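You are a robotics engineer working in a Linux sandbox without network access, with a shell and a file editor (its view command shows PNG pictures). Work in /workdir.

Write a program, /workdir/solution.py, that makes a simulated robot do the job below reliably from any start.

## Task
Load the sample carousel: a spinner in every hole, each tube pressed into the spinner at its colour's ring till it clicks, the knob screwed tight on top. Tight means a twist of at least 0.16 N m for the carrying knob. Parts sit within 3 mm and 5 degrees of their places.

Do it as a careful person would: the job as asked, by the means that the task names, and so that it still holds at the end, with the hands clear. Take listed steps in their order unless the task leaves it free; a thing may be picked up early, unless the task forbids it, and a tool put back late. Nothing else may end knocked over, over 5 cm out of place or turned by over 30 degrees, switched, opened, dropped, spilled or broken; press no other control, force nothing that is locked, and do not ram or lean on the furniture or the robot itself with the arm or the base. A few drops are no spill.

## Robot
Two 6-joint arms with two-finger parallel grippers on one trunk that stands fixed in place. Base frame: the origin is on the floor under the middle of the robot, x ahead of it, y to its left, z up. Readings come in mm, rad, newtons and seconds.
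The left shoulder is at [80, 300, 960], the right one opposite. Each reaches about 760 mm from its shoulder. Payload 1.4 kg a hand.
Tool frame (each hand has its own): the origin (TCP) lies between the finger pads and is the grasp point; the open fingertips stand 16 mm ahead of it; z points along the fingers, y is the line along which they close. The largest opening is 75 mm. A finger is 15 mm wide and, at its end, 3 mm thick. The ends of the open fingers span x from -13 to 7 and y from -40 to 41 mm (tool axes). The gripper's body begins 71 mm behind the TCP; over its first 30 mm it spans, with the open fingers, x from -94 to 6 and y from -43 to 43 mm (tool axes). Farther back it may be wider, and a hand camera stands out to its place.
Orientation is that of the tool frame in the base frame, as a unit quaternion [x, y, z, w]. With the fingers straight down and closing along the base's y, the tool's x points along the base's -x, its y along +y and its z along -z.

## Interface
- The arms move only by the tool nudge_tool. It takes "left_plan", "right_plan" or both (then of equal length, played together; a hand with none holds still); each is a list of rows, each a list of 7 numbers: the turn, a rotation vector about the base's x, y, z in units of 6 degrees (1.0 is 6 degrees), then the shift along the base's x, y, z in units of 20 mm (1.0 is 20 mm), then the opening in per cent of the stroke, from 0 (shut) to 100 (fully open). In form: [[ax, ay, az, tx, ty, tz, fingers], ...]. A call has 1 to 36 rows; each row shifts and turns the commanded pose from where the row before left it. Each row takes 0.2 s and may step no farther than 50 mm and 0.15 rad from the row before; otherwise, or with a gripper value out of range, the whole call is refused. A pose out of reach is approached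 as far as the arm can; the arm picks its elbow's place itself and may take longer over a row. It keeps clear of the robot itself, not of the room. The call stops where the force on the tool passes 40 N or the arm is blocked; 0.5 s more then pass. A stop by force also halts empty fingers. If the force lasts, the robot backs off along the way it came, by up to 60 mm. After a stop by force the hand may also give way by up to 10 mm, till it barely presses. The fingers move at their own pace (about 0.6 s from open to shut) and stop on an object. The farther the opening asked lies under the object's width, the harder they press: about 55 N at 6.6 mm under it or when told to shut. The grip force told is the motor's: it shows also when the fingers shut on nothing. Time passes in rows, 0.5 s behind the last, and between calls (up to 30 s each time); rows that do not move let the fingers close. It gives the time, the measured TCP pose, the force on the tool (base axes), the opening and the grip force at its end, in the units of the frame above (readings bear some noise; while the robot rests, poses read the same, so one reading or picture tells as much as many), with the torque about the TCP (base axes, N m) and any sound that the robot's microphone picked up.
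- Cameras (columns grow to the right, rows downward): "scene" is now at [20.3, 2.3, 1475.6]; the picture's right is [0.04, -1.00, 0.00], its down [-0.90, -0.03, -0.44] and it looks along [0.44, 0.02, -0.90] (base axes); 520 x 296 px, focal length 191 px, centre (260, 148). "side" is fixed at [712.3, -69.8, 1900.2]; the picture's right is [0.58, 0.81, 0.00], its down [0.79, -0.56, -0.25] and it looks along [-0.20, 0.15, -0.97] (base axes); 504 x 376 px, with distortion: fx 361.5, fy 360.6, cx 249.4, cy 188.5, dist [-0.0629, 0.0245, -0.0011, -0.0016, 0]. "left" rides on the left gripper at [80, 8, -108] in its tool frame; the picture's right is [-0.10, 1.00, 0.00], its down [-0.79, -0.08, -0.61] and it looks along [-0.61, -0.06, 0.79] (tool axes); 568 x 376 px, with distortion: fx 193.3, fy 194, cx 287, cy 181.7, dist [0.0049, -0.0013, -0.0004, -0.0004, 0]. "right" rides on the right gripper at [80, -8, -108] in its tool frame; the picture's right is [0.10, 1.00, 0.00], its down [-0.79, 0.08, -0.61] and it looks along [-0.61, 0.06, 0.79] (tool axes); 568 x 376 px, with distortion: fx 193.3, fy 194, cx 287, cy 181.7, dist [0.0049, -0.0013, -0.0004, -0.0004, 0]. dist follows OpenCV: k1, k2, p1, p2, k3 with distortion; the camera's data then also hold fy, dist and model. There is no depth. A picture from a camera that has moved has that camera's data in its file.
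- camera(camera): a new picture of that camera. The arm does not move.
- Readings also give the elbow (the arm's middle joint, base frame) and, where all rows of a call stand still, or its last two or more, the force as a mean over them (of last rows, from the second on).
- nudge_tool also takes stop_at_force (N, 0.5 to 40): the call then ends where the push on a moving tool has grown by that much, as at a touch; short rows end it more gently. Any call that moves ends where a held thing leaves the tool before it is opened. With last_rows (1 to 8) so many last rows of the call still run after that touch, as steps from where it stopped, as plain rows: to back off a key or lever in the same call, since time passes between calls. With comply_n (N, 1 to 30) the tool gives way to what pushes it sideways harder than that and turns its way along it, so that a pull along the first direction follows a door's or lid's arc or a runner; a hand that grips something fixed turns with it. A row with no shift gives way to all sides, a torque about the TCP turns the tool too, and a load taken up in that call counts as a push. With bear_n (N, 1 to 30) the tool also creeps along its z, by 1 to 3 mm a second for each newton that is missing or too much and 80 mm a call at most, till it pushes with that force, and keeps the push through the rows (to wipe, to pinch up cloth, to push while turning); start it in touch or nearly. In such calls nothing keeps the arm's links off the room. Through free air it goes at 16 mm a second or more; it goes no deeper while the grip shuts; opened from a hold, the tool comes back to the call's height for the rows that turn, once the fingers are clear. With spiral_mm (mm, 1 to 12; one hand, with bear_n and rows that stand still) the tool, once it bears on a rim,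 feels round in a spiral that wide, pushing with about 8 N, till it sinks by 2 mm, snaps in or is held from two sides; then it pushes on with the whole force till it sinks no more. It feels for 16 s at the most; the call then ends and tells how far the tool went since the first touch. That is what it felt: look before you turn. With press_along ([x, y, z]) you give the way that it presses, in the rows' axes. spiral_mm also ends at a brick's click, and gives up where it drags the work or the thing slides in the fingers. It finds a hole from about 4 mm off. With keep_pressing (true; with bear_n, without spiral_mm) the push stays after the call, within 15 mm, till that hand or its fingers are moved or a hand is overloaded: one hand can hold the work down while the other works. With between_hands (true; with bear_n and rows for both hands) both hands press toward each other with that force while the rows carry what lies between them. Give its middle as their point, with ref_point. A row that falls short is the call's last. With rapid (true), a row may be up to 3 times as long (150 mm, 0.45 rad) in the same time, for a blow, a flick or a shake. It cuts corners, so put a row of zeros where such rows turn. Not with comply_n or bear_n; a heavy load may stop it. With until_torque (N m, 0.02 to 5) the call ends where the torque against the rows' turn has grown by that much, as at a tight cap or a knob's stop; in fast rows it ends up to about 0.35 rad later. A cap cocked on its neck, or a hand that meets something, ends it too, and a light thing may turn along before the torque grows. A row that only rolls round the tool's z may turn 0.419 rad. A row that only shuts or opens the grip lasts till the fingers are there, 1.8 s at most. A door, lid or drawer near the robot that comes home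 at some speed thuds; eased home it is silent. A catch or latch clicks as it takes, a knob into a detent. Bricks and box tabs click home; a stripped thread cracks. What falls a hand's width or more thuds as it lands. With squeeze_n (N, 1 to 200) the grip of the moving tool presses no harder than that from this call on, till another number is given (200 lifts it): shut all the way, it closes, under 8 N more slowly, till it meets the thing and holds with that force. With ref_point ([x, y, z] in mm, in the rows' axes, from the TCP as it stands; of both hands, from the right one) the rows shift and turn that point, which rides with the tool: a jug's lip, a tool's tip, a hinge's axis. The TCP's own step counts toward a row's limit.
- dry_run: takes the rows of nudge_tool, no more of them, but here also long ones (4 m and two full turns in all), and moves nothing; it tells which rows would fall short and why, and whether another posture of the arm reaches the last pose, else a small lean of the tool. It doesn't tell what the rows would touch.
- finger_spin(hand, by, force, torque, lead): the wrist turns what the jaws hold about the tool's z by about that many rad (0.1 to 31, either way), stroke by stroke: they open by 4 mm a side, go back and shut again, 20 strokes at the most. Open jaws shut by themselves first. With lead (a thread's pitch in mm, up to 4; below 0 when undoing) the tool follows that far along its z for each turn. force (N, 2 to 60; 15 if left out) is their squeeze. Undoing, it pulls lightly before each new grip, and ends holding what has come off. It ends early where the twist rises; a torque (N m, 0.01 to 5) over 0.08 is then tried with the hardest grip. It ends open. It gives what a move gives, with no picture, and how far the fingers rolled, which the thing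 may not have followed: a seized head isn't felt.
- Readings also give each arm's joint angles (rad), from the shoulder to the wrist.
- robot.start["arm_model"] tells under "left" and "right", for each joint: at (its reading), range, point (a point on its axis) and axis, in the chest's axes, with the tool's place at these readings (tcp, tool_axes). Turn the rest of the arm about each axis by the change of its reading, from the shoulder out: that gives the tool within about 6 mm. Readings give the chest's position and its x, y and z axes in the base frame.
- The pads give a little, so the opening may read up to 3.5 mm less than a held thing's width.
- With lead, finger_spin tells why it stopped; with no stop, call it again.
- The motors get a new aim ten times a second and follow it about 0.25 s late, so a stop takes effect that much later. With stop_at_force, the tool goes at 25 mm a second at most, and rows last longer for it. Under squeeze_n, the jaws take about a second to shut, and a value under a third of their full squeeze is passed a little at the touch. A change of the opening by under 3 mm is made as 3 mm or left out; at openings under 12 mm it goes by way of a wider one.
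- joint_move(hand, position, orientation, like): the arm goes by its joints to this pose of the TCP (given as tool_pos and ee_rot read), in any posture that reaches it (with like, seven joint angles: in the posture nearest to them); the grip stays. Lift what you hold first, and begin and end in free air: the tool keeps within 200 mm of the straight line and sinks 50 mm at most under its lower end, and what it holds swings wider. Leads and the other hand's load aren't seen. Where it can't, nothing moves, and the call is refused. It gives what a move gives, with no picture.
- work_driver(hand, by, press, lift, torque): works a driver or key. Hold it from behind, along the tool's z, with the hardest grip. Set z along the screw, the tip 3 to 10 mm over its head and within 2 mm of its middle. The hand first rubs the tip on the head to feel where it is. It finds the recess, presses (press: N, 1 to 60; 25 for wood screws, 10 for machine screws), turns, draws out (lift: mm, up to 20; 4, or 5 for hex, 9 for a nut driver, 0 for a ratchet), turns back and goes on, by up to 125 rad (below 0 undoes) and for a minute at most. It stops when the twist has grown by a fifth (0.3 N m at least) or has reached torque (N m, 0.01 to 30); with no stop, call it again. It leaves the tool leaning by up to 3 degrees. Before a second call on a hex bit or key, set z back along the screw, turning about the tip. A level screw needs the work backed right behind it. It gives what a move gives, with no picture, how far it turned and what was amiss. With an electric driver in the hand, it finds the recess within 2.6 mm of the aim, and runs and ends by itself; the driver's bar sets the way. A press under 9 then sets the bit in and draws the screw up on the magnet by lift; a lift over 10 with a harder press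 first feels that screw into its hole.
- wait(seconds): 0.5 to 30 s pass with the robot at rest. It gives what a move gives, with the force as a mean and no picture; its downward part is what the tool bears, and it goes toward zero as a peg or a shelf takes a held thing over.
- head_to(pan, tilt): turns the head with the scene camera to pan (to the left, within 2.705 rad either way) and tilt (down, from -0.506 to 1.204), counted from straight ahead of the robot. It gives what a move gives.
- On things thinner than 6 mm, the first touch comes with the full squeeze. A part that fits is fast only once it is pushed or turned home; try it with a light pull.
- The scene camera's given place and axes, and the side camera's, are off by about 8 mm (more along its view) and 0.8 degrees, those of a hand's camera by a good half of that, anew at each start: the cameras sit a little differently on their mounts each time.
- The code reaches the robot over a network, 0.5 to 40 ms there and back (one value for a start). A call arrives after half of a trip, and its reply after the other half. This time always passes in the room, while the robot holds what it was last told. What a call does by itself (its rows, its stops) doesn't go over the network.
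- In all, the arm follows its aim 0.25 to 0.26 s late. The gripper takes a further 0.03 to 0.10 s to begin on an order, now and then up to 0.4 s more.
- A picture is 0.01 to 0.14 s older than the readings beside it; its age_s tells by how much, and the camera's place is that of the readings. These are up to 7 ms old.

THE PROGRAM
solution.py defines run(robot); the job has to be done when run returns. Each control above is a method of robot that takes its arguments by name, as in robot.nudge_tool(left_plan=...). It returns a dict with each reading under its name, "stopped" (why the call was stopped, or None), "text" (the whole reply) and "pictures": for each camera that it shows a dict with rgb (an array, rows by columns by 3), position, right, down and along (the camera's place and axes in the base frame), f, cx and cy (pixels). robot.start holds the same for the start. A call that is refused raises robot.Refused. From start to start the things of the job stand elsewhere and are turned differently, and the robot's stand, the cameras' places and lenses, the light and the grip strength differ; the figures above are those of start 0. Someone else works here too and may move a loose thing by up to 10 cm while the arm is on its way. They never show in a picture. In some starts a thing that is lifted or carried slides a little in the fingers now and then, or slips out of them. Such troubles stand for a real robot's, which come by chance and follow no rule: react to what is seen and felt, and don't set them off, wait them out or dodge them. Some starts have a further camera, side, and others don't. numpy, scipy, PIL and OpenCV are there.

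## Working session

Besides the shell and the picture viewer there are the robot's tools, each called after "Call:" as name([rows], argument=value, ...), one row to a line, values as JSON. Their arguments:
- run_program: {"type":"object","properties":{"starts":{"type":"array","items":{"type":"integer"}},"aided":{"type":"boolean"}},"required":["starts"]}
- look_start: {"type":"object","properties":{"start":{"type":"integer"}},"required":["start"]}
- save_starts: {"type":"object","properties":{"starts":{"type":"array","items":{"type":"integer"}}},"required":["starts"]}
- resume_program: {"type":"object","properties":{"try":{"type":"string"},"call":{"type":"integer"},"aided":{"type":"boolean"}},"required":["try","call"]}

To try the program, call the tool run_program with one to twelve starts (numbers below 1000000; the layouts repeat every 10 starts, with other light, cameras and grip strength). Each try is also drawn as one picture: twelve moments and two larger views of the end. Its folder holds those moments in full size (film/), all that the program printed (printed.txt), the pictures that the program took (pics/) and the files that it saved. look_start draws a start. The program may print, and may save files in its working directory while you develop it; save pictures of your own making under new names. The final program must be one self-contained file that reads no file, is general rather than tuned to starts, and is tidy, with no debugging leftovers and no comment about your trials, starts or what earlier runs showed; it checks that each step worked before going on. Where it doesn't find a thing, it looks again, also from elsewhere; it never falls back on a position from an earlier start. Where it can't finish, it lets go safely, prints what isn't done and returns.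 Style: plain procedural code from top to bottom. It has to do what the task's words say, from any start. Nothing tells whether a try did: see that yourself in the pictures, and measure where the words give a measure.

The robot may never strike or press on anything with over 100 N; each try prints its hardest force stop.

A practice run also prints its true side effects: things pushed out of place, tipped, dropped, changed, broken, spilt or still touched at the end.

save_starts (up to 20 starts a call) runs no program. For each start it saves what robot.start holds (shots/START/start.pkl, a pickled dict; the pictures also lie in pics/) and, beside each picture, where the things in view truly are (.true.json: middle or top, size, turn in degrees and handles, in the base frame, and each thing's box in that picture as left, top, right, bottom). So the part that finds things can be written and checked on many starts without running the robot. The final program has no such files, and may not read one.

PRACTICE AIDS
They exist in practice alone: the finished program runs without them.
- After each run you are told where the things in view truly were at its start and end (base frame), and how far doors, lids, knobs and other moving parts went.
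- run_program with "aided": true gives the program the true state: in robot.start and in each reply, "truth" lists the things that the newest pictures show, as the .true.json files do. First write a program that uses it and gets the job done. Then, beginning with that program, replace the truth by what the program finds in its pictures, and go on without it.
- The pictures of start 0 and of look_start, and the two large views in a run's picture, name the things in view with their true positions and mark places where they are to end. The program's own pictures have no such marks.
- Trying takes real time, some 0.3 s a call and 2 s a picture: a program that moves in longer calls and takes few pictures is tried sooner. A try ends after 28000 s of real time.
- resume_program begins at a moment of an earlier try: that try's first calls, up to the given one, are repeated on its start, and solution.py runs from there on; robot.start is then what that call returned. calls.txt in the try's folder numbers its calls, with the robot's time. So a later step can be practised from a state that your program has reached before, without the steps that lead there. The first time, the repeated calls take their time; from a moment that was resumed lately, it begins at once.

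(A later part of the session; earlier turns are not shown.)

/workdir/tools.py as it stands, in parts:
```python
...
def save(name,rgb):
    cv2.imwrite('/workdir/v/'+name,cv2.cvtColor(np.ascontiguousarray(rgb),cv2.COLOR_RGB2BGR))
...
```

```bash
cd /workdir; python - <<'E'
from PIL import Image, ImageDraw
import glob,os,re
fs=sorted(glob.glob('runs/038_start136/pics/*.png'),key=lambda f:int(os.path.basename(f).split('_')[0]))
print(len(fs), [os.path.basename(f) for f in fs[-45:]])
r=[f for f in fs if f.endswith('right.png')][-24:]
W,H=330,220
im=Image.new('RGB',(W*6,H*4))
for i,f in enumerate(r):
    p=Image.open(f).convert('RGB').crop((287-110,182-85,287+110,182+62)).resize((W,H))
    ImageDraw.Draw(p).text((3,3),os.path.basename(f),fill=(255,255,0))
    im.paste(p,((i%6)*W,(i//6)*H))
im.save('/tmp/m136.png')
E
```

```text
412 ['1018_right.png', '1020_right.png', '1022_right.png', '1024_right.png', '1029_right.png', '1030_left.png', '1034_right.png', '1036_right.png', '1038_right.png', '1040_right.png', '1043_right.png', '1048_right.png', '1049_left.png', '1052_right.png', '1054_right.png', '1056_right.png', '1058_right.png', '1060_right.png', '1065_right.png', '1066_left.png', '1069_right.png', '1071_right.png', '1073_right.png', '1075_right.png', '1077_right.png', '1082_right.png', '1083_left.png', '1086_right.png', '1088_right.png', '1090_right.png', '1092_right.png', '1096_right.png', '1097_left.png', '1100_right.png', '1105_right.png', '1106_left.png', '1108_left.png', '1109_right.png', '1115_right.png', '1118_left.png', '1119_left.png', '1120_right.png', '1126_left.png', '1130_left.png', '1131_right.png']
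```

View /tmp/m136.png

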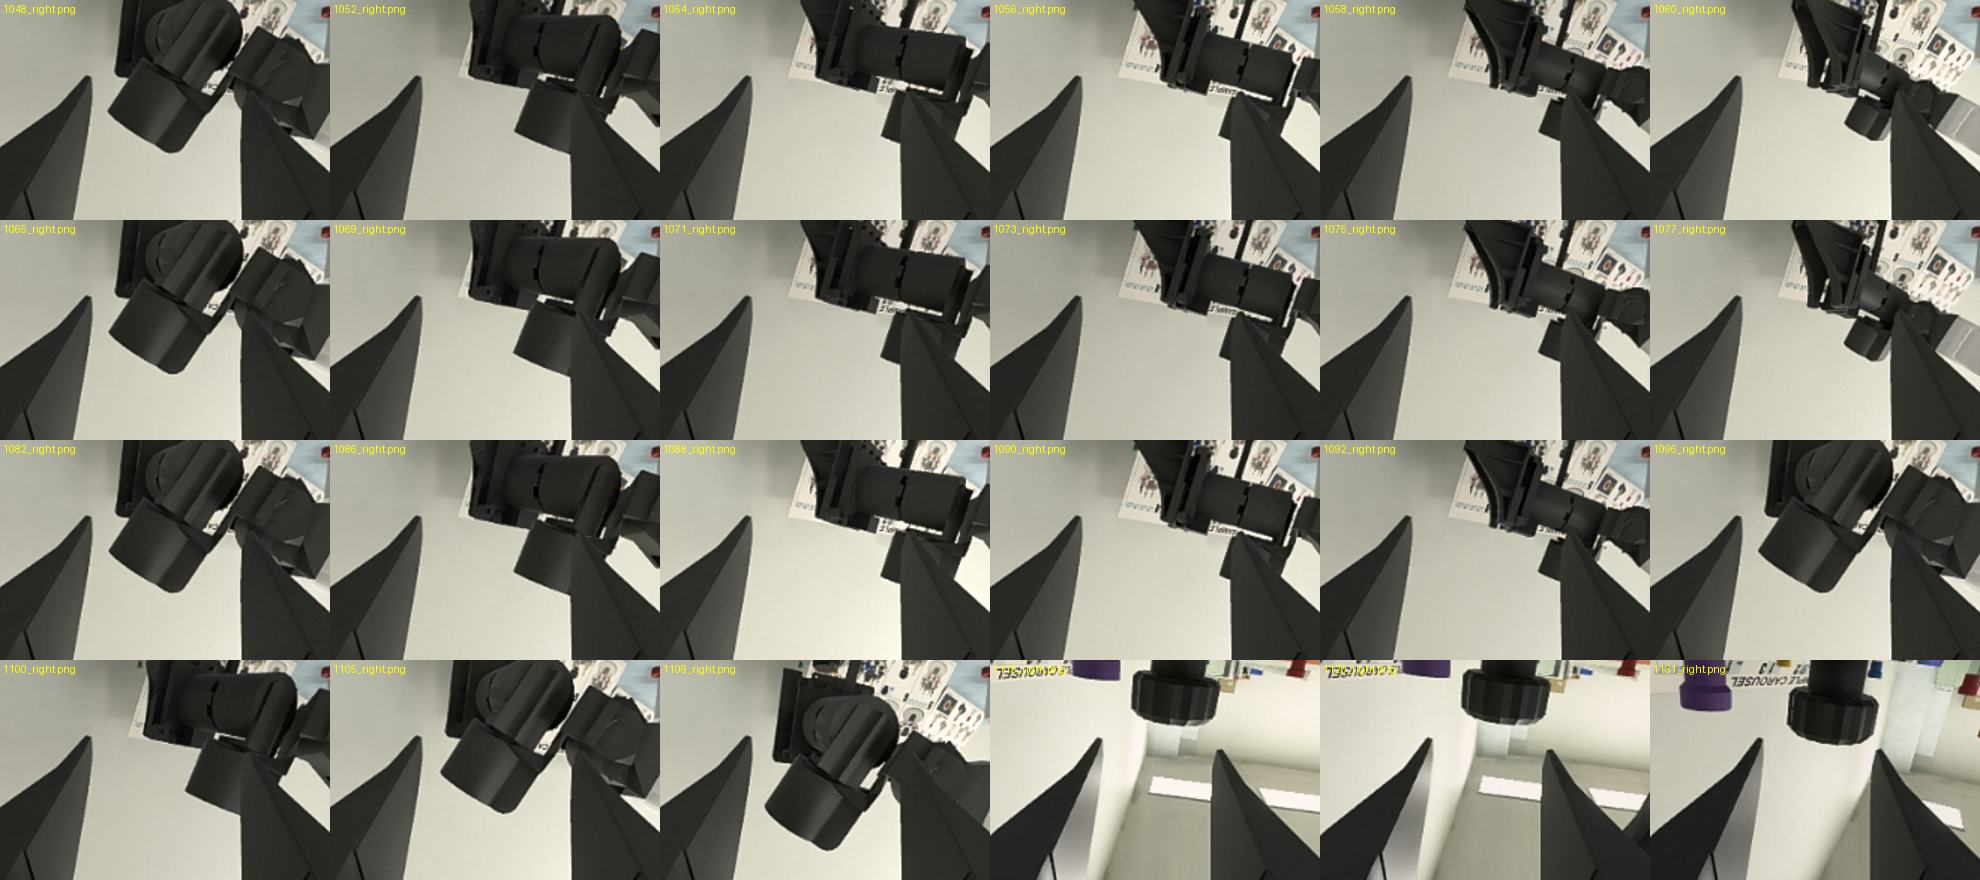

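```bash
cd /workdir; python - <<'E'
from PIL import Image, ImageDraw
import glob,os,re
fs=sorted(glob.glob('runs/038_start136/pics/*.png'),key=lambda f:int(os.path.basename(f).split('_')[0]))
names=['882_left','900_right','957_right','1029_right','1082_right','1092_right','1096_right','1100_right','1105_right','1106_left','1108_left','1109_right','1118_left','1119_left','1126_left','1130_left']
W,H=480,318
im=Image.new('RGB',(W*4,H*4))
for i,n in enumerate(names):
    p=Image.open(f'runs/038_start136/pics/{n}.png').convert('RGB').resize((W,H))
    ImageDraw.Draw(p).text((3,3),n,fill=(255,0,0))
    im.paste(p,((i%4)*W,(i//4)*H))
im.save('/tmp/m136.png')
E
```

```text
(no output)
```

View /tmp/m136.png

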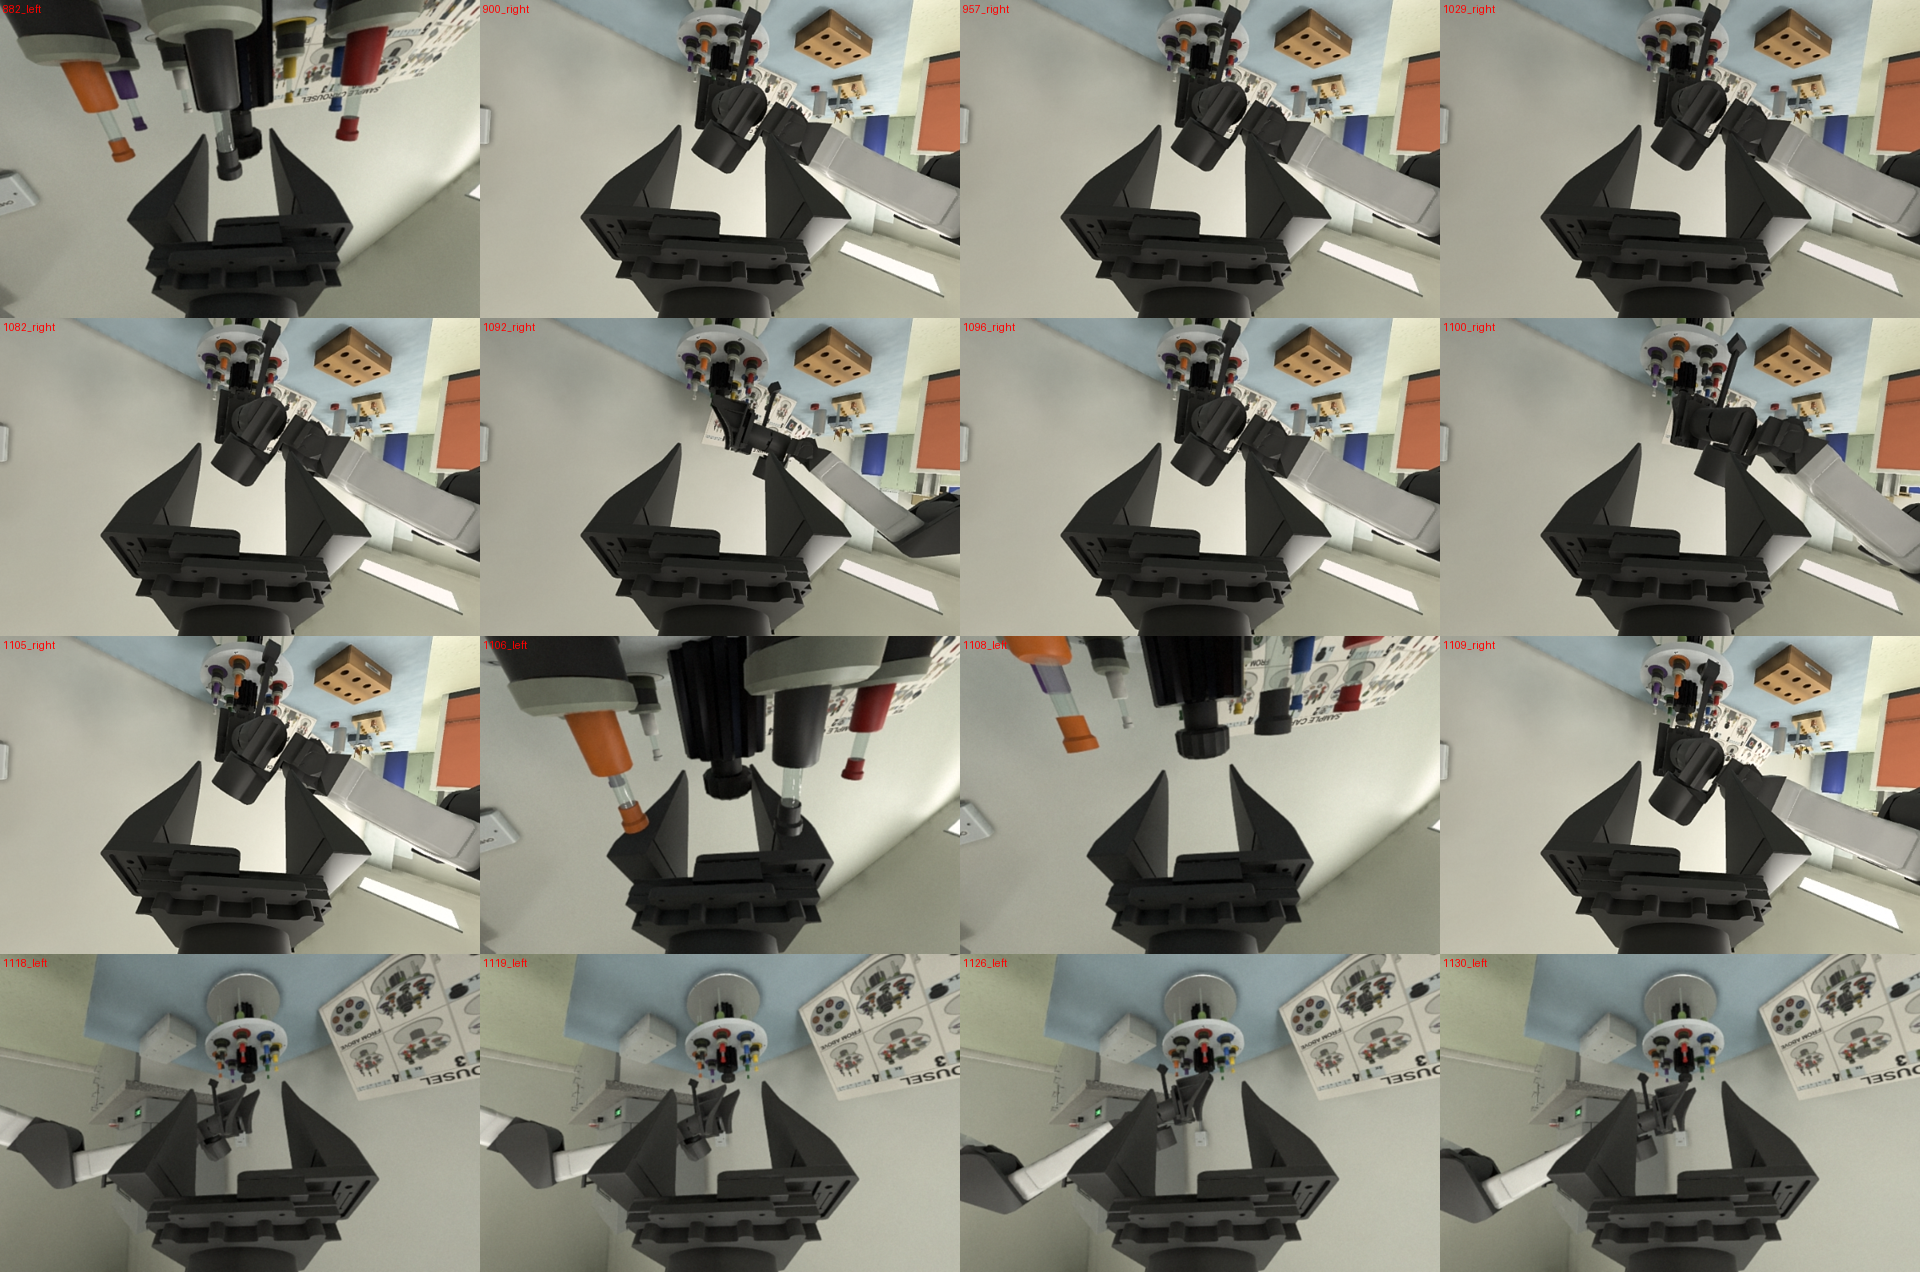

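```bash
cd /workdir; python - <<'E'
from PIL import Image, ImageDraw
names=['900_right','1092_right','1096_right','1100_right','1105_right','1109_right']
W,H=630,450
im=Image.new('RGB',(W*3,H*3))
for i,n in enumerate(names):
    p=Image.open(f'runs/038_start136/pics/{n}.png').convert('RGB').crop((215,0,355,100)).resize((W,H),Image.BICUBIC)
    ImageDraw.Draw(p).text((3,3),n,fill=(255,0,0))
    im.paste(p,((i%3)*W,(i//3)*H))
for i,n in enumerate(['1119_left','1126_left','1130_left']):
    p=Image.open(f'runs/038_start136/pics/{n}.png').convert('RGB').crop((180,20,400,177)).resize((W,H),Image.BICUBIC)
    ImageDraw.Draw(p).text((3,3),n,fill=(255,0,0))
    im.paste(p,(i*W,2*H))
im.save('/tmp/m136.png')
E
cat knobs2.py | head -40; ls runs | awk -F_ '{print $1}' | uniq -c | tail -12
```

```text
# twist over the free-running reading at the same place in the stroke
import re,glob,sys,numpy as np
for d in sorted(sum((glob.glob('runs/%s_*'%a) for a in sys.argv[1:]),[])):
    S=[];cur=[]
    for l in open(d+'/log.txt'):
        m=re.search(r'piece \[(.*?)\] F \[(.*?)\] dragged (\S+)',l)
        if m: cur.append((float(m[1].split(',')[2]),float(m[3]),float(m[2].split(',')[2])))
        if 'STROKE' in l: S.append((cur,'resisted True' in l));cur=[]
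    free=[c for c,r in S if not r and len(c)>1];hard=[c for c,r in S if r]
    if not free or not hard: continue
    n=len(free[-1]);F=np.array([[p[0] for p in c] for c in free if len(c)==n])
    base=np.median(F[:-1] if len(F)>1 else F,0)
    inc=[max(p[0]-base[min(k,n-1)] for k,p in enumerate(c)) for c in hard]
    print(d[5:],'over baseline',np.round(inc,2),'best %.2f'%max(inc),'drag',[round(c[-1][1],1) for c in hard],'base max %.2f'%base.max())
      1 021
     12 022
      4 024
     11 025
     12 026
      6 027
     11 028
      6 029
     11 030
     11 031
     12 037
     11 038
```

View /tmp/m136.png

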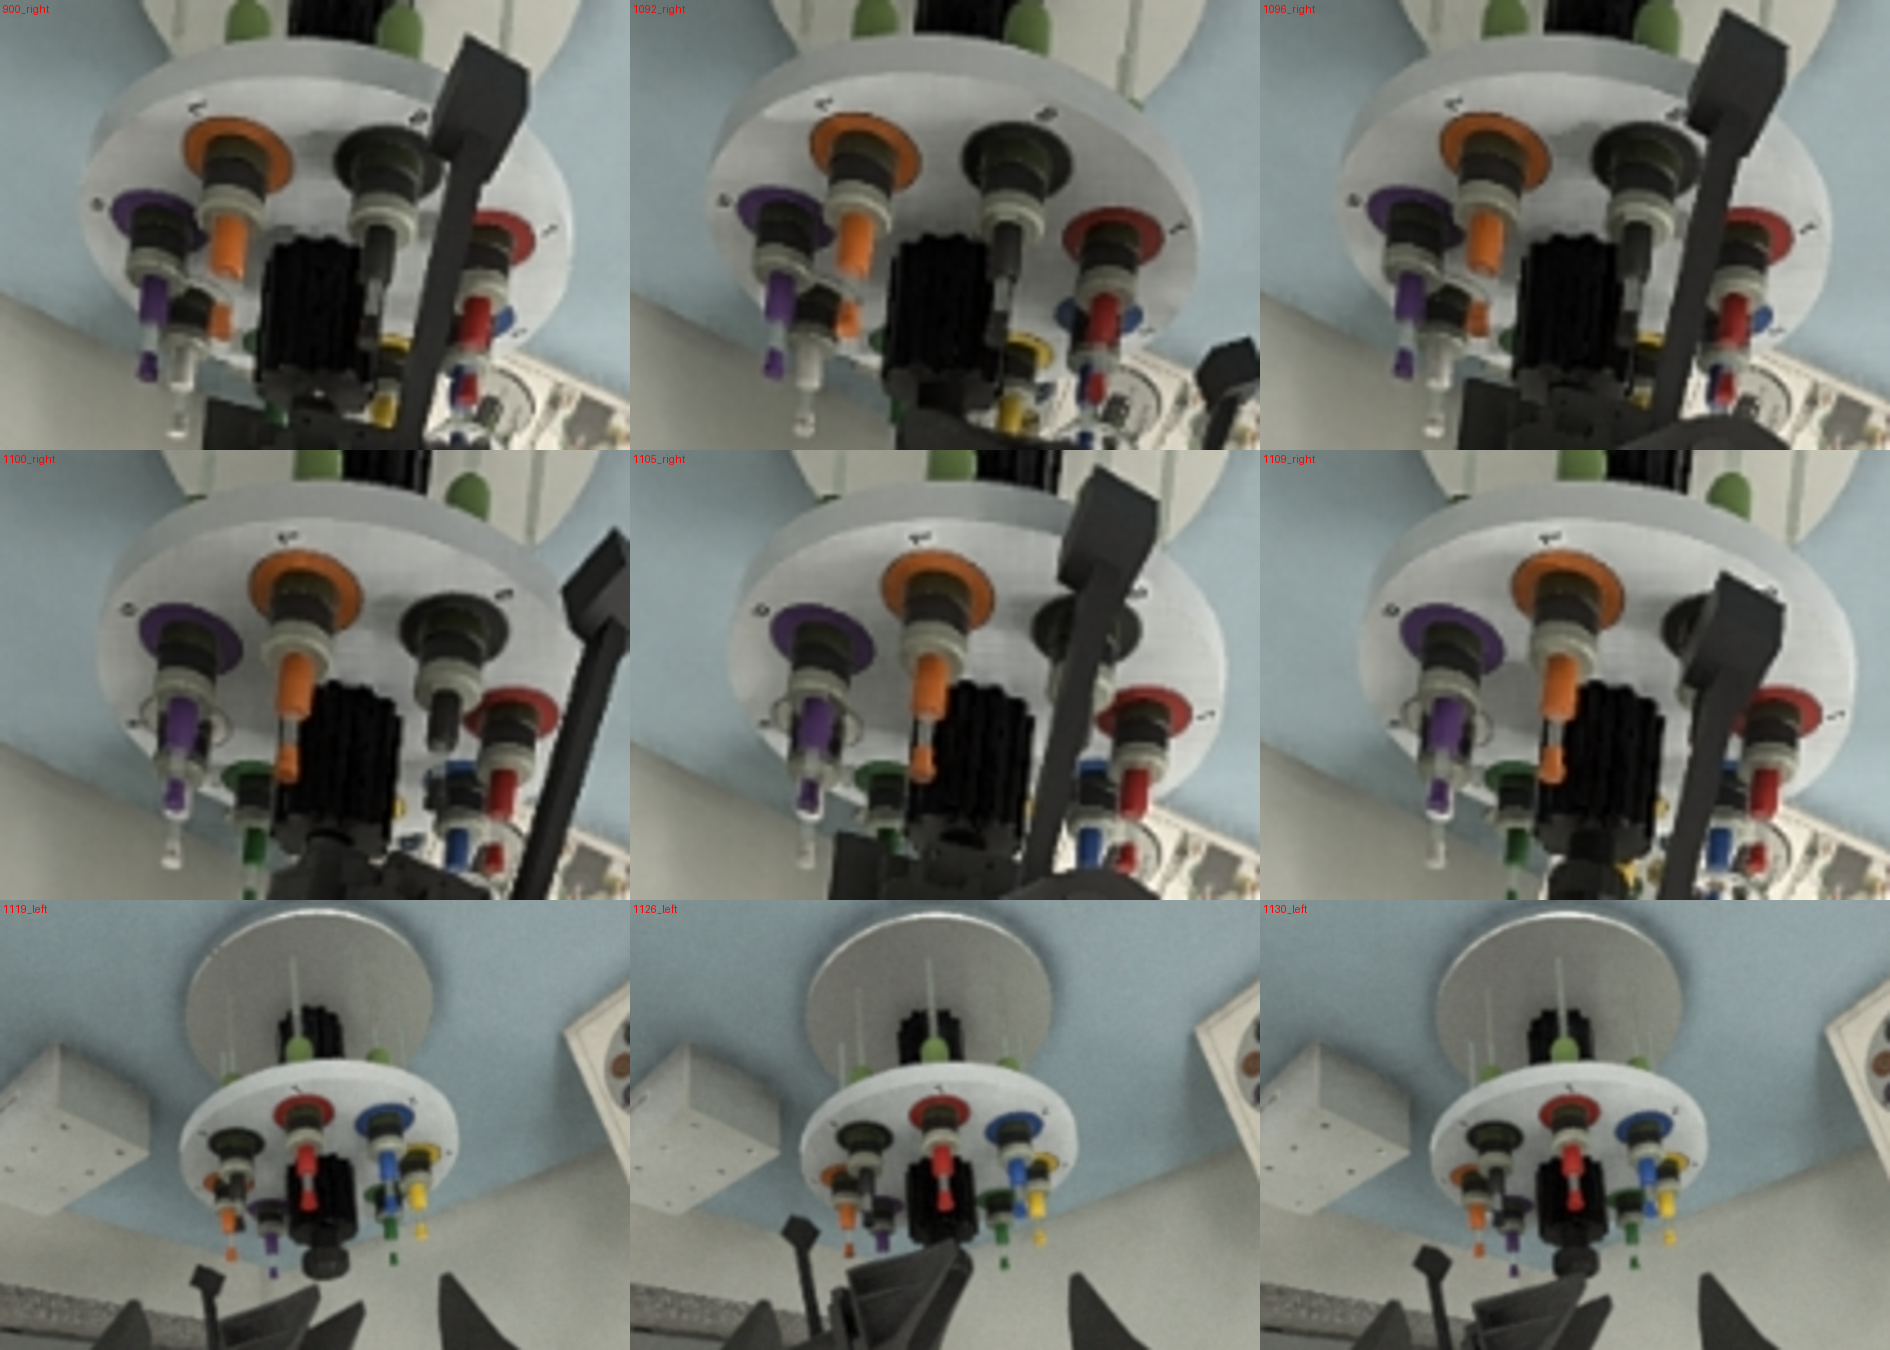

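```bash
cd /workdir; python knobs2.py 030 031 037; sed -n 2409,2474p solution.py
```

```text
030_start82 over baseline [0.23 0.46] best 0.46 drag [0.5, 4.2] base max 0.10
030_start83 over baseline [0.58 0.28] best 0.58 drag [0.1, 5.7] base max 0.10
030_start85 over baseline [0.29 0.54] best 0.54 drag [0.3, 2.9] base max 0.10
030_start87 over baseline [0.24 0.46] best 0.46 drag [0.1, 2.4] base max 0.10
030_start88 over baseline [0.28 0.24] best 0.28 drag [-0.0, 0.0] base max 0.09
030_start89 over baseline [0.44 0.66] best 0.66 drag [0.1, 0.2] base max 0.12
030_start90 over baseline [0.28 0.26] best 0.28 drag [1.4, 7.9] base max 0.09
030_start92 over baseline [0.22 0.53] best 0.53 drag [2.9, 2.1] base max 0.10
030_start93 over baseline [0.26 0.24] best 0.26 drag [0.0, 0.0] base max 0.10
030_start94 over baseline [0.35 0.28] best 0.35 drag [0.0, 5.1] base max 0.11
030_start97 over baseline [0.49 0.3 ] best 0.49 drag [3.0, 1.7] base max 0.09
031_start101 over baseline [0.25 0.41] best 0.41 drag [0.2, 4.6] base max 0.10
031_start102 over baseline [0.26 0.34] best 0.34 drag [0.3, 0.0] base max 0.08
031_start103 over baseline [0.48 0.4 ] best 0.48 drag [3.3, 4.1] base max 0.10
031_start106 over baseline [0.38 0.3 ] best 0.38 drag [0.1, 4.0] base max 0.08
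031_start107 over baseline [0.49 0.36] best 0.49 drag [3.4, 3.5] base max 0.10
031_start111 over baseline [0.6  0.46] best 0.60 drag [2.5, 2.5] base max 0.10
031_start116 over baseline [0.22 0.52] best 0.52 drag [0.2, 4.0] base max 0.10
031_start98 over baseline [0.22 0.81] best 0.81 drag [0.1, 4.9] base max 0.10
031_start99 over baseline [0.33 0.47] best 0.47 drag [-0.0, 0.0] base max 0.10
037_start100 over baseline [0.43 0.52] best 0.52 drag [3.8, 0.1] base max 0.10
037_start104 over baseline [0.29 0.22] best 0.29 drag [3.3, 5.4] base max 0.09
037_start108 over baseline [0.27 0.28] best 0.28 drag [0.2, 5.4] base max 0.09
037_start109 over baseline [0.26 0.52] best 0.53 drag [0.1, 7.3] base max 0.10
037_start110 over baseline [0.21 0.39] best 0.39 drag [0.1, 5.3] base max 0.10
037_start112 over baseline [0.17 0.37] best 0.37 drag [6.0, 2.8] base max 0.08
037_start113 over baseline [0.43 0.45] best 0.45 drag [0.4, 0.6] base max 0.11
037_start114 over baseline [0.23 0.27] best 0.27 drag [5.5, 3.2] base max 0.10
037_start117 over baseline [0.48 0.32] best 0.48 drag [2.5, 0.7] base max 0.09
037_start118 over baseline [0.34 0.28] best 0.34 drag [0.1, 3.7] base max 0.10
037_start119 over baseline [0.28 0.66] best 0.67 drag [-0.0, 7.3] base max 0.12
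037_start120 over baseline [0.64 0.3 ] best 0.64 drag [1.8, 3.2] base max 0.10
def persist(s, step, *arguments):
    """Do a step, and after a setback take stock and try it again in another way."""
    s.tried = []
    for attempt in range(TRIES):
        try:
            if attempt or s.doubted:
                recover(s)
            return step(s, *arguments)
        except Setback:
            if attempt == TRIES - 1:
                raise


# ---------------------------------------------------------------- the job

def load(s, names, hole):
    plan = best_transfer(s, names, hole)
    take(s, plan)
    set_in(s, plan)
    let_sink(s, plan)


def load_spinner(s, hole):
    if not spinner_at(s, hole):
        load(s, [name for name in SPINNERS if root_of(s, name) != "carousel"], hole)
    check_seat(s, spinner_at(s, hole))


def load_tube(s, hole):
    if root_of(s, TUBES[hole]) != "carousel":
        s.clicked = False
        load(s, [TUBES[hole]], hole)
    check_seat(s, TUBES[hole])


def steps_of(s):
    """The job's steps in their order, each with its name; far holes come first, while the way to them is free."""
    middle, colours = point_on(s, "carousel") * [1, 1, 0], list(COLOURS)
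    holes = sorted(range(len(HOLES)), key=lambda hole: -point_on(s, "carousel", 0, HOLES[hole]) @ middle)
    steps = [(f"set a spinner at the {colours[hole]} ring", load_spinner, hole) for hole in holes]
    for hole in holes:
        steps += [(f"set the {TUBES[hole]} in", load_tube, hole), (f"press the {TUBES[hole]} home", press, TUBES[hole])]
    return steps + [("set the knob on", start_knob), ("tighten the knob", tighten_knob)]


def run(robot):
    s = new_state(robot)
    steps = [("find the things and load the carousel",)]
    try:
        lift_hands(s)
        persist(s, survey)
        steps = steps_of(s)
        while steps:
            persist(s, *steps[0][1:])
            steps.pop(0)
        print("The carousel is loaded and its knob is tight.")
    except Setback as setback:
        print(f"Stopped, as {setback}. Not done:", "; ".join(step[0] for step in steps))
    s.doubted, s.haunts = set(), {name: places for name, places in s.haunts.items() if name in s.parts}
    for hand in HANDS:
        try:
            free_hand(s, hand)
            persist(s, put_back, hand)
            persist(s, fold, hand)
        except Setback as setback:
            print(f"The {hand} arm is not cleared away, as {setback}.")
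```

```bash
cd /workdir; grep -n "def twist" -B12 -A95 src/p*.py | grep -n -i "note\|log\|#DEV\|STROKE" | head -20; for d in runs/037_*; do echo $d; grep -E "piece|STROKE" $d/log.txt | tail -9 | sed -E 's/^ *//' | cut -c1-130; done | tail -62
```

```text
1:src/p8_knob.py-32-    return joints_for(s, stroke.hand, point_on(s, "carousel", POST_Z + height),
2:src/p8_knob.py-33-                      tool_axes(bearings, np.full(len(bearings), stroke.tilt)))
26:src/p8_knob.py-57-        note("piece", s.now[hand + "_wrist_torque"], "F", s.now[hand + "_ft_force"], "dragged", dragged / DEG, s.x[s.index["carousel"]][:2], "open", arm.opening, "short", forward(arm, path[-1])[0] - forward(arm, arm.q)[0], (path[-1] - arm.q) / DEG)  #DEV
49:src/p8_knob.py-80-        stroke = widest_stroke(s, plan.hand, [plan.tilt], (25, 66))
51:src/p8_knob.py-82-        if stroke:
52:src/p8_knob.py-83-            sweep = 0.75 ** (1 + sum(what == "put" for (_, what), _ in s.tried)) * (stroke.first - stroke.last)
53:src/p8_knob.py-84-            plan.put = tool_axes(stroke.last + sweep, plan.tilt)
54:src/p8_knob.py-85-            plan.later = stroke_postures(s, stroke, 32, (stroke.last + sweep, stroke.last))
71:src/p8_knob.py-102-def screw_down(s, stroke):
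72:src/p8_knob.py-103-    """Turn the knob stroke by stroke, till it is tight.
77:src/p8_knob.py-108-    hand, grip, first = stroke.hand, GRIPS["knob"], tool_axes(stroke.first, stroke.tilt)
79:src/p8_knob.py-110-    sweep, postures = stroke.first - stroke.last, stroke_postures(s, stroke, height(), (stroke.first, stroke.last))
80:src/p8_knob.py-111-    note("TIGHTEN", hand, stroke.tilt / DEG, sweep / DEG)  #DEV
81:src/p8_knob.py-112-    s.tried.append(((hand, "stroke"), first))
101:src/p8_knob.py-132-        note("STROKE", "height", knob_height(s), "resisted", torque > TIGHT_TWIST, s.twists, "carousel", s.x[s.index["carousel"]] / [1, 1, DEG])  #DEV
106:src/p8_knob.py-137-        gone = wrap(stroke.first - bearing(true_tool(s, hand)[1][:, 2]))
107:src/p8_knob.py-138-        follow(s, hand, stroke_postures(s, stroke, height(), (stroke.first - gone, stroke.first))[1:])
[1021 3561s] piece [-0.2, 0.04, 0.44] F [2.3, -3.1, -0.6] dragged 2.76 [604.59  31.26] open 35.00 short [ 1.22 -0.92  0.66] [-0.25
[1023 3566s] STROKE height -0.13 resisted True [0.4, 0.44] carousel [604.59  31.26 152.64]
runs/037_start113
[1008 3453s] piece [0.01, -0.03, 0.07] F [-1.3, 0.3, 0.5] dragged 0.04 [569.32  71.19] open 34.70 short [-1.4  -0.23  0.53] [-0.03
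[1010 3462s] piece [-0.04, -0.03, 0.06] F [-3.3, -0.5, -0.1] dragged 0.07 [569.32  71.16] open 34.70 short [-0.99  0.13  1.43] [-0
[1012 3471s] piece [-0.08, 0.05, 0.06] F [-3.2, -1.5, 0.3] dragged 0.07 [569.32  71.17] open 34.70 short [-0.05  0.42  0.82] [-0.1
[1014 3480s] piece [0.06, 0.16, 0.18] F [-4.8, -3.2, 0.0] dragged 1.42 [569.71  73.2 ] open 34.70 short [-0.16 -2.04  1.29] [ 0.19
[1016 3485s] STROKE height 0.74 resisted False [] carousel [569.71  73.2  150.3 ]
[1023 3510s] piece [-0.24, -0.06, 0.51] F [1.4, -4.0, -1.8] dragged 0.43 [569.17  73.12] open 34.70 short [ 0.14 -0.42 -0.58] [-0.
[1025 3516s] STROKE height 0.28 resisted True [0.51] carousel [569.17  73.12 149.87]
[1031 3531s] piece [-0.23, 0.0, 0.53] F [1.0, -3.1, -1.0] dragged 0.64 [568.39  72.94] open 34.70 short [ 1.61  0.79 -0.65] [-0.34
[1033 3537s] STROKE height 0.23 resisted True [0.51, 0.53] carousel [568.39  72.94 149.17]
runs/037_start114
[1011 3398s] piece [-0.09, 0.07, 0.08] F [6.3, -2.7, -2.5] dragged 0.17 [610.44  45.1 ] open 34.90 short [-1.4   0.17 -1.29] [ 0.0
[1013 3409s] piece [-0.1, 0.08, 0.18] F [-2.7, 0.0, 0.3] dragged 0.20 [610.48  45.02] open 34.90 short [-0.94  0.47  1.76] [-0.22 
[1015 3418s] piece [-0.11, 0.05, 0.29] F [-3.9, -0.9, -0.1] dragged 0.20 [610.49  45.02] open 34.60 short [-1.34  0.32  2.08] [-0.
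[1017 3426s] piece [0.05, 0.32, 0.3] F [-3.4, -4.1, -0.1] dragged 0.22 [610.38  45.41] open 33.90 short [-0.4   4.83  0.7 ] [-0.59
[1019 3430s] STROKE height 0.46 resisted False [] carousel [610.38  45.41 153.93]
[1026 3452s] piece [-0.17, 0.01, 0.32] F [2.8, -4.0, -0.8] dragged 5.48 [605.46  42.75] open 34.00 short [-1.07  0.41  0.15] [ 0.0
[1028 3458s] STROKE height 0.23 resisted True [0.4] carousel [605.46  42.75 148.69]
[1034 3476s] piece [-0.17, 0.02, 0.36] F [3.6, -4.4, -1.9] dragged 3.19 [601.95  41.52] open 34.20 short [-2.04  0.1  -0.01] [ 0.0
[1036 3481s] STROKE height 0.31 resisted True [0.4, 0.4] carousel [601.95  41.52 145.64]
runs/037_start117
[1016 3409s] piece [-0.16, 0.09, 0.08] F [-2.7, -1.2, 0.1] dragged -0.12 [607.67  43.39] open 34.70 short [-1.21 -0.07  2.35] [-0.
[1018 3418s] piece [-0.04, 0.04, 0.16] F [-3.5, -0.5, 0.1] dragged -0.10 [607.69  43.37] open 34.70 short [-0.84 -0.25  2.04] [-0.
[1020 3428s] piece [-0.03, 0.29, 0.13] F [-4.2, -2.3, 0.6] dragged -0.09 [607.68  43.45] open 34.70 short [-0.15  0.33  2.19] [-0.
[1022 3434s] STROKE height 0.72 resisted False [] carousel [607.68  43.45 161.51]
[1030 3459s] piece [-0.21, -0.01, 0.25] F [2.0, -3.0, -1.2] dragged 2.15 [604.8   42.25] open 34.40 short [ 0.99 -0.73  0.57] [-0.
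[1032 3470s] piece [0.0, 0.11, 0.56] F [6.8, -5.5, -2.2] dragged 2.49 [604.82  42.41] open 33.80 short [-2.76  0.25 -0.23] [ 0.11 
[1034 3478s] STROKE height 0.28 resisted True [0.56] carousel [604.82  42.41 159.02]
[1040 3497s] piece [-0.2, 0.04, 0.4] F [3.1, -4.5, -0.4] dragged 0.69 [603.69  41.82] open 34.70 short [-1.2  -0.84  0.49] [ 0.02 
[1042 3503s] STROKE height 0.19 resisted True [0.56, 0.4] carousel [603.69  41.82 158.29]
runs/037_start118
[1010 3504s] piece [0.0, 0.03, 0.07] F [-1.5, 0.3, 0.4] dragged 0.09 [587.18  61.86] open 34.90 short [ 0.08 -1.    1.91] [ 0.04 -
[1012 3513s] piece [-0.03, 0.01, 0.1] F [-4.3, -0.4, 0.6] dragged 0.09 [587.18  61.79] open 34.90 short [ 0.51 -0.97  2.26] [ 0.06
[1014 3521s] piece [0.04, 0.02, 0.09] F [-4.2, 1.4, 1.4] dragged 0.12 [587.22  61.76] open 34.90 short [ 0.26 -1.76  1.73] [ 0.16 
[1016 3530s] piece [0.0, 0.04, 0.17] F [-5.9, -2.1, 0.3] dragged 0.12 [587.2   61.82] open 34.90 short [ 0.7  -2.02  1.82] [ 0.22 
[1018 3536s] STROKE height 0.77 resisted False [] carousel [587.2   61.82 157.75]
[1026 3561s] piece [-0.08, 0.14, 0.43] F [2.7, -4.9, -0.9] dragged 0.09 [587.13  61.79] open 34.40 short [-0.65 -0.76 -1.16] [ 0.1
[1028 3566s] STROKE height 0.29 resisted True [0.43] carousel [587.13  61.79 157.77]
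[1034 3586s] piece [-0.08, 0.0, 0.36] F [1.9, -4.1, 0.2] dragged 3.69 [582.98  60.73] open 34.60 short [ 2.03 -0.52  0.93] [-0.18 
[1036 3591s] STROKE height 0.22 resisted True [0.43, 0.4] carousel [582.98  60.73 154.25]
runs/037_start119
[889 3053s] piece [-0.01, -0.03, 0.1] F [2.7, -2.1, 0.6] dragged -0.02 [368.2  431.12] open 34.80 short [ 0.18 -0.57  0.11] [ 0.08
[891 3063s] piece [0.01, 0.02, 0.1] F [1.2, -1.1, 1.5] dragged 0.01 [368.22 431.09] open 34.80 short [-0.19 -0.5  -0.47] [ 0.16  0
[893 3073s] piece [-0.05, 0.04, 0.06] F [3.0, -0.7, -0.1] dragged 0.00 [368.2  431.08] open 34.80 short [-0.21 -0.31 -0.75] [ 0.08
[895 3083s] piece [-0.03, -0.07, 0.09] F [-3.1, -1.6, -0.5] dragged 0.00 [368.21 431.02] open 34.80 short [ 0.17 -0.56  0.03] [ 0.
[897 3093s] piece [0.05, 0.03, 0.24] F [-2.3, -3.4, 0.5] dragged -0.01 [368.19 430.99] open 34.80 short [ 0.32 -1.17 -0.56] [ 0.34
[899 3102s] piece [-0.06, 0.03, 0.35] F [-0.1, -4.3, -0.3] dragged -0.02 [368.15 431.01] open 34.60 short [-0.17 -0.44 -0.37] [ 0.
[901 3107s] STROKE height 1.08 resisted True [0.35] carousel [368.15 431.01 199.51]
[908 3134s] piece [-0.24, -0.37, 0.74] F [-0.4, -2.9, 1.1] dragged 7.35 [364.31 428.42] open 34.80 short [3.11 0.43 0.61] [ 0.21  
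[910 3140s] STROKE height 0.62 resisted True [0.35, 0.74] carousel [364.31 428.42 192.11]
runs/037_start120
[1011 3450s] piece [-0.15, 0.17, 0.04] F [2.1, -3.2, -0.7] dragged -0.03 [578.97  18.92] open 34.30 short [-0.27 -0.96 -0.46] [ 0.
[1013 3459s] piece [-0.06, 0.11, 0.05] F [4.3, -3.0, -1.8] dragged 0.08 [579.13  18.97] open 34.30 short [-0.94 -1.16 -0.52] [ 0.1
[1015 3469s] piece [0.01, 0.13, 0.07] F [7.4, -3.3, -1.9] dragged 0.05 [579.2   19.15] open 34.30 short [-0.87 -1.07  0.07] [ 0.11
[1017 3479s] piece [0.01, 0.07, 0.1] F [-4.2, 0.7, 1.1] dragged 0.06 [579.17  18.95] open 34.30 short [-1.16 -1.3   2.9 ] [-0.06 -
[1019 3488s] piece [0.03, -0.11, 0.27] F [-4.4, 0.3, 0.0] dragged 0.07 [579.04  18.91] open 34.30 short [-1.46 -1.79  2.13] [ 0.07
[1021 3498s] piece [0.05, -0.07, 0.73] F [-5.5, -1.0, 1.7] dragged 1.83 [579.65  20.73] open 34.70 short [-2.22 -2.22  3.18] [-0.0
[1023 3503s] STROKE height 0.31 resisted True [0.73] carousel [579.65  20.73 154.62]
[1030 3528s] piece [-0.25, 0.04, 0.4] F [0.7, -4.8, -0.2] dragged 3.19 [575.31  20.35] open 34.30 short [ 0.57 -1.37 -0.88] [-0.08
[1032 3534s] STROKE height -0.08 resisted True [0.73, 0.4] carousel [575.31  20.35 151.44]
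```

```bash
cd /workdir; sed -n 251,297p solution.py; sed -n 655,754p solution.py; sed -n 1182,1235p solution.py
```

```text
def new_state(robot):
    start = robot.start
    s = SimpleNamespace(robot=robot, now=start, arms={}, index={}, found=set(), parts={}, walls=[], flanks=[],
                        clicked=False, barred=False, doubted=set(), tried=[], haunts={}, twists=[],
                        head=np.array(start["pictures"]["scene"]["position"], float))
    prior = {(hand, key): spread for hand in HANDS for key, spread in ARM_PRIOR.items()}
    prior["bench"] = [10]
    prior.update({name: [1, 1, 0.01] for name in STANDS})
    prior.update({name: [1, 1, 1, 0.01, 0.01] for name in PARTS})
    spreads = []
    for key, spread in prior.items():
        s.index[key] = np.arange(len(spread)) + len(spreads)
        spreads += list(spread)
    s.x, s.cov = np.zeros(len(spreads)), np.diag(np.square(spreads))
    s.x[s.index["bench"]] = BENCH_Z
    for hand in HANDS:
        arm = s.arms[hand] = read_arm(start, hand)
        arm.q = np.array(start[hand + "_joint angles"], float)[JOINTS]
        arm.aim, arm.calls, arm.way = arm.q.copy(), np.inf, np.zeros(6)
        arm.lag, arm.local_lag = LAG.copy(), np.zeros((2, 6))
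        arm.opening = arm.order = min(start[hand + "_opening"], OPEN)
        tcp, rot = forward(arm, arm.q)[:2]
        picture = start["pictures"][hand]
        arm.half_view = np.array(picture["rgb"].shape[1::-1]) / 2 / picture["f"]
        arm.eye = rot.T @ (picture["position"] - tcp)
        arm.eye_axes = rot.T @ nearest_rotation([picture[k] for k in ("right", "down", "along")]).T
    return s


def reset(s, key, values, spreads):
    """Forget what was known of some unknowns and give them a new mean and spread."""
    i = s.index[key]
    s.x[i] = values
    s.cov[i, :] = s.cov[:, i] = 0
    s.cov[i, i] = np.square(spreads)


def loosen(s, key, spreads):
    i = s.index[key]
    s.cov[i, i] += np.square(spreads)


def way_at(arm, q):
    """On which side of its backlash each joint lies (-1 to 1) once it has moved on to q."""
    return np.clip(arm.way + (q - arm.q) / (0.15 * DEG), -1, 1)




def best_shift(image, edges, chosen, reach):
    """The shift of the picture, within reach pixels, that lays the chosen edges on it best."""
    chosen = chosen[::max(1, len(chosen) // 150)]
    stride = 1 if reach < 8 else 1.5
    steps = np.arange(-reach, reach + 0.1, stride)
    grid = np.stack(np.meshgrid(steps, steps), -1).reshape(-1, 2)
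    at, normals = edges.pixels[chosen] + grid[:, None], edges.normals[chosen]
    contrast = edges.contrast[chosen]
    step = ((sample(image, at + 1.2 * normals) - sample(image, at - 1.2 * normals)) * contrast).sum(2)
    step = np.where(edges.either[chosen], np.abs(step), step)
    score = np.clip(step / (contrast ** 2).sum(1), -0.2, 0.5).mean(1)
    return grid[np.argmax(score * (1 - 0.15 * (grid ** 2).sum(1) / reach ** 2))]


def find_edges(image, edges, guess, reach):
    """How far along its normal each edge truly lies, and how clearly it shows (0 to 1)."""
    steps = np.arange(-reach - 0.75, reach + 0.76, 0.5)
    at = edges.pixels[:, None] + (guess[:, None] + steps)[..., None] * edges.normals[:, None]
    profile = np.einsum("nkc,nc->nk", sample(image, at), unit(edges.contrast))
    slope, steps = (profile[:, 3:] - profile[:, :-3]) / 1.5, steps[:-3] + 0.75
    slope[edges.either] = np.abs(slope[edges.either])
    best = np.argmax(slope * (1 - 0.4 * (steps / reach) ** 2), 1)
    row, k = np.arange(len(best)), np.clip(best, 1, len(steps) - 2)
    before, peak, after = slope[row, k - 1], slope[row, k], slope[row, k + 1]
    fine = np.clip((before - after) / np.minimum(before - 2 * peak + after, -1e-6), -2, 2) / 4
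    clear = (k == best) & (peak > 3) & (peak > 0.06 * np.linalg.norm(edges.contrast, axis=1))
    return guess + steps[k] + fine, clear * np.minimum(peak / 20, 1)


EDGE_NOISE = 1.0


def body_maps(s, hand, lens, names, known):
    """For each body, its twist against the camera, and the zoom, per unit of each unknown."""
    zoom = np.zeros(len(s.x))
    zoom[s.index[hand, "zoom"]] = 1
    return {name: np.vstack([pose(s, name, known)[2] - lens.twist, zoom]) for name in names}


def solve_edges(s, mean, firmness, maps, edges, offsets, weights, scales):
    """Move the estimate so that the edges meet their measured offsets, ignoring strays."""
    groups = {name: np.nonzero(edges.owners == name)[0] for name in maps}
    rest, step = offsets - edges.guess, np.zeros(len(s.x))
    for scale in scales:
        weight = weights / (1 + (rest / scale) ** 2) ** 2 / EDGE_NOISE ** 2
        information, pull = firmness.copy(), firmness @ (mean - s.x)
        for name, i in groups.items():
            weighted = edges.rows[i].T * weight[i]
            information += maps[name].T @ (weighted @ edges.rows[i]) @ maps[name]
            pull += maps[name].T @ (weighted @ offsets[i])
        step = np.linalg.solve(information, pull)
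        for name, i in groups.items():
            rest[i] = offsets[i] - edges.rows[i] @ (maps[name] @ step)
    s.x = s.x + step
    return information, rest


def fit_picture(s, hand, picture, names, reaches=(3, 3, 2, 1.5), offset=0):
    """Refine the estimate by one hand picture, from an offset on, seeking edges within each reach in turn.

    Returns, for each body, the share of its expected edges that were found, and their number.
    """
    image = cv2.GaussianBlur(picture["rgb"], (0, 0), 0.6)
    mean, firmness = s.x.copy(), np.linalg.inv(s.cov)
    information, cov, result, s.x = firmness, s.cov, {}, s.x + offset
    for stage, reach in enumerate(reaches):
        known = {}
        lens = hand_lens(s, hand, picture, known)
        edges = joined(outline(s, draw_scene(s, known), lens, names, known),
                       finger_outline(s, hand, lens, known) if hand in names else None)
        if edges is None:
            break
        linearise(lens, edges)
        maps = body_maps(s, hand, lens, sorted(set(edges.owners)), known)
        edges.guess = np.zeros(len(edges.points))
        if stage < 2:
            doubt = np.zeros(len(edges.points))
            for name, m in maps.items():
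                rows = edges.rows[edges.owners == name]
                doubt[edges.owners == name] = np.sqrt(((rows @ (m @ cov @ m.T)) * rows).sum(1))
            groups = {name: root_of(s, name) if stage == 0 else name for name in maps}
            groups = np.array([groups[name] for name in edges.owners])
            for group in set(groups):
                i = np.nonzero(groups == group)[0]
                wide = min(3.5 * np.percentile(doubt[i], 80), 24)
                if wide > 2.5 and len(i) >= 12:
                    edges.guess[i] = edges.normals[i] @ best_shift(image, edges, i, np.ceil(wide))
        offsets, clear = find_edges(image, edges, edges.guess, reach)
        information, rest = solve_edges(s, mean, firmness, maps, edges, offsets, clear * edges.trust,
                                        reach * np.array([1, 0.6, 0.45]))
        cov = np.linalg.inv(information)
        matched = (clear > 0) & (np.abs(rest) < 0.8)
        expected = {name: matched[(edges.owners == name) & (matched | ~edges.either)] for name in maps}
        result = {name: (found.mean(), len(found)) for name, found in expected.items() if len(found)}
    s.cov = (cov + cov.T) / 2
    return result


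def balanced(picture):
    """A picture rid of its camera's colour cast; most of what it shows is nearly grey."""
    rgb = picture["rgb"].astype(np.float32)
    tint = np.median((rgb + 1) / (rgb[..., 1:2] + 1), axis=(0, 1))
    return {**picture, "rgb": rgb * ROOM_TINT / tint}


def photograph(s, camera):
    picture = s.robot.camera(camera=camera)["pictures"][camera]
    return balanced(picture)


def shown(result, names):
    """The share of the bodies' expected edges that a fit found, and how many it expected."""
    shares, counts = np.array([result.get(name, (0, 0)) for name in names], float).T
    return shares @ counts / max(counts.sum(), 1), counts.sum()


def absent(s, result, root):
    share, count = shown(result, carried_by(s, root))
    return share < 0.25 and count > 45


def look(s, hand, names=None):
    """Refine the estimate by a hand's picture; tells for each body how much of it was seen.

    A stand, or a part on the bench, that fails to show where it should is left out, and doubted
    unless it is an empty rack.
    """
    picture, names = photograph(s, hand), sorted(bodies(s)) if names is None else names
    before = s.x.copy(), s.cov.copy()
    result = fit_picture(s, hand, picture, names)
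    roots = {root: shown(result, carried_by(s, root)) for root in {root_of(s, n) for n in names} - set(HANDS)}
    missing = {root for root in roots if absent(s, result, root)}
    s.doubted |= {root for root in missing if root not in BLOCKS or carried_by(s, root) != [root]}
    s.doubted -= {root for root, (share, count) in roots.items() if share > 0.5 and count > 45}
    if missing:
        s.x, s.cov = before
        result.update(fit_picture(s, hand, picture, [name for name in names if root_of(s, name) not in missing]))
    for name in TUBES:
        if name in s.parts and s.parts[name].on in HANDS:
            result["glass"] = 1.0, fit_glass(s, hand, picture, name)
    return result


def expect(s, hand, name):
    """Look, and make sure that a body, or the stand that carries it, has not been moved."""
    root, result = root_of(s, name), look(s, hand)
    if absent(s, result, root):
        s.doubted.add(root)
        raise Setback(f"the {root} is not where it was")
    return result
```

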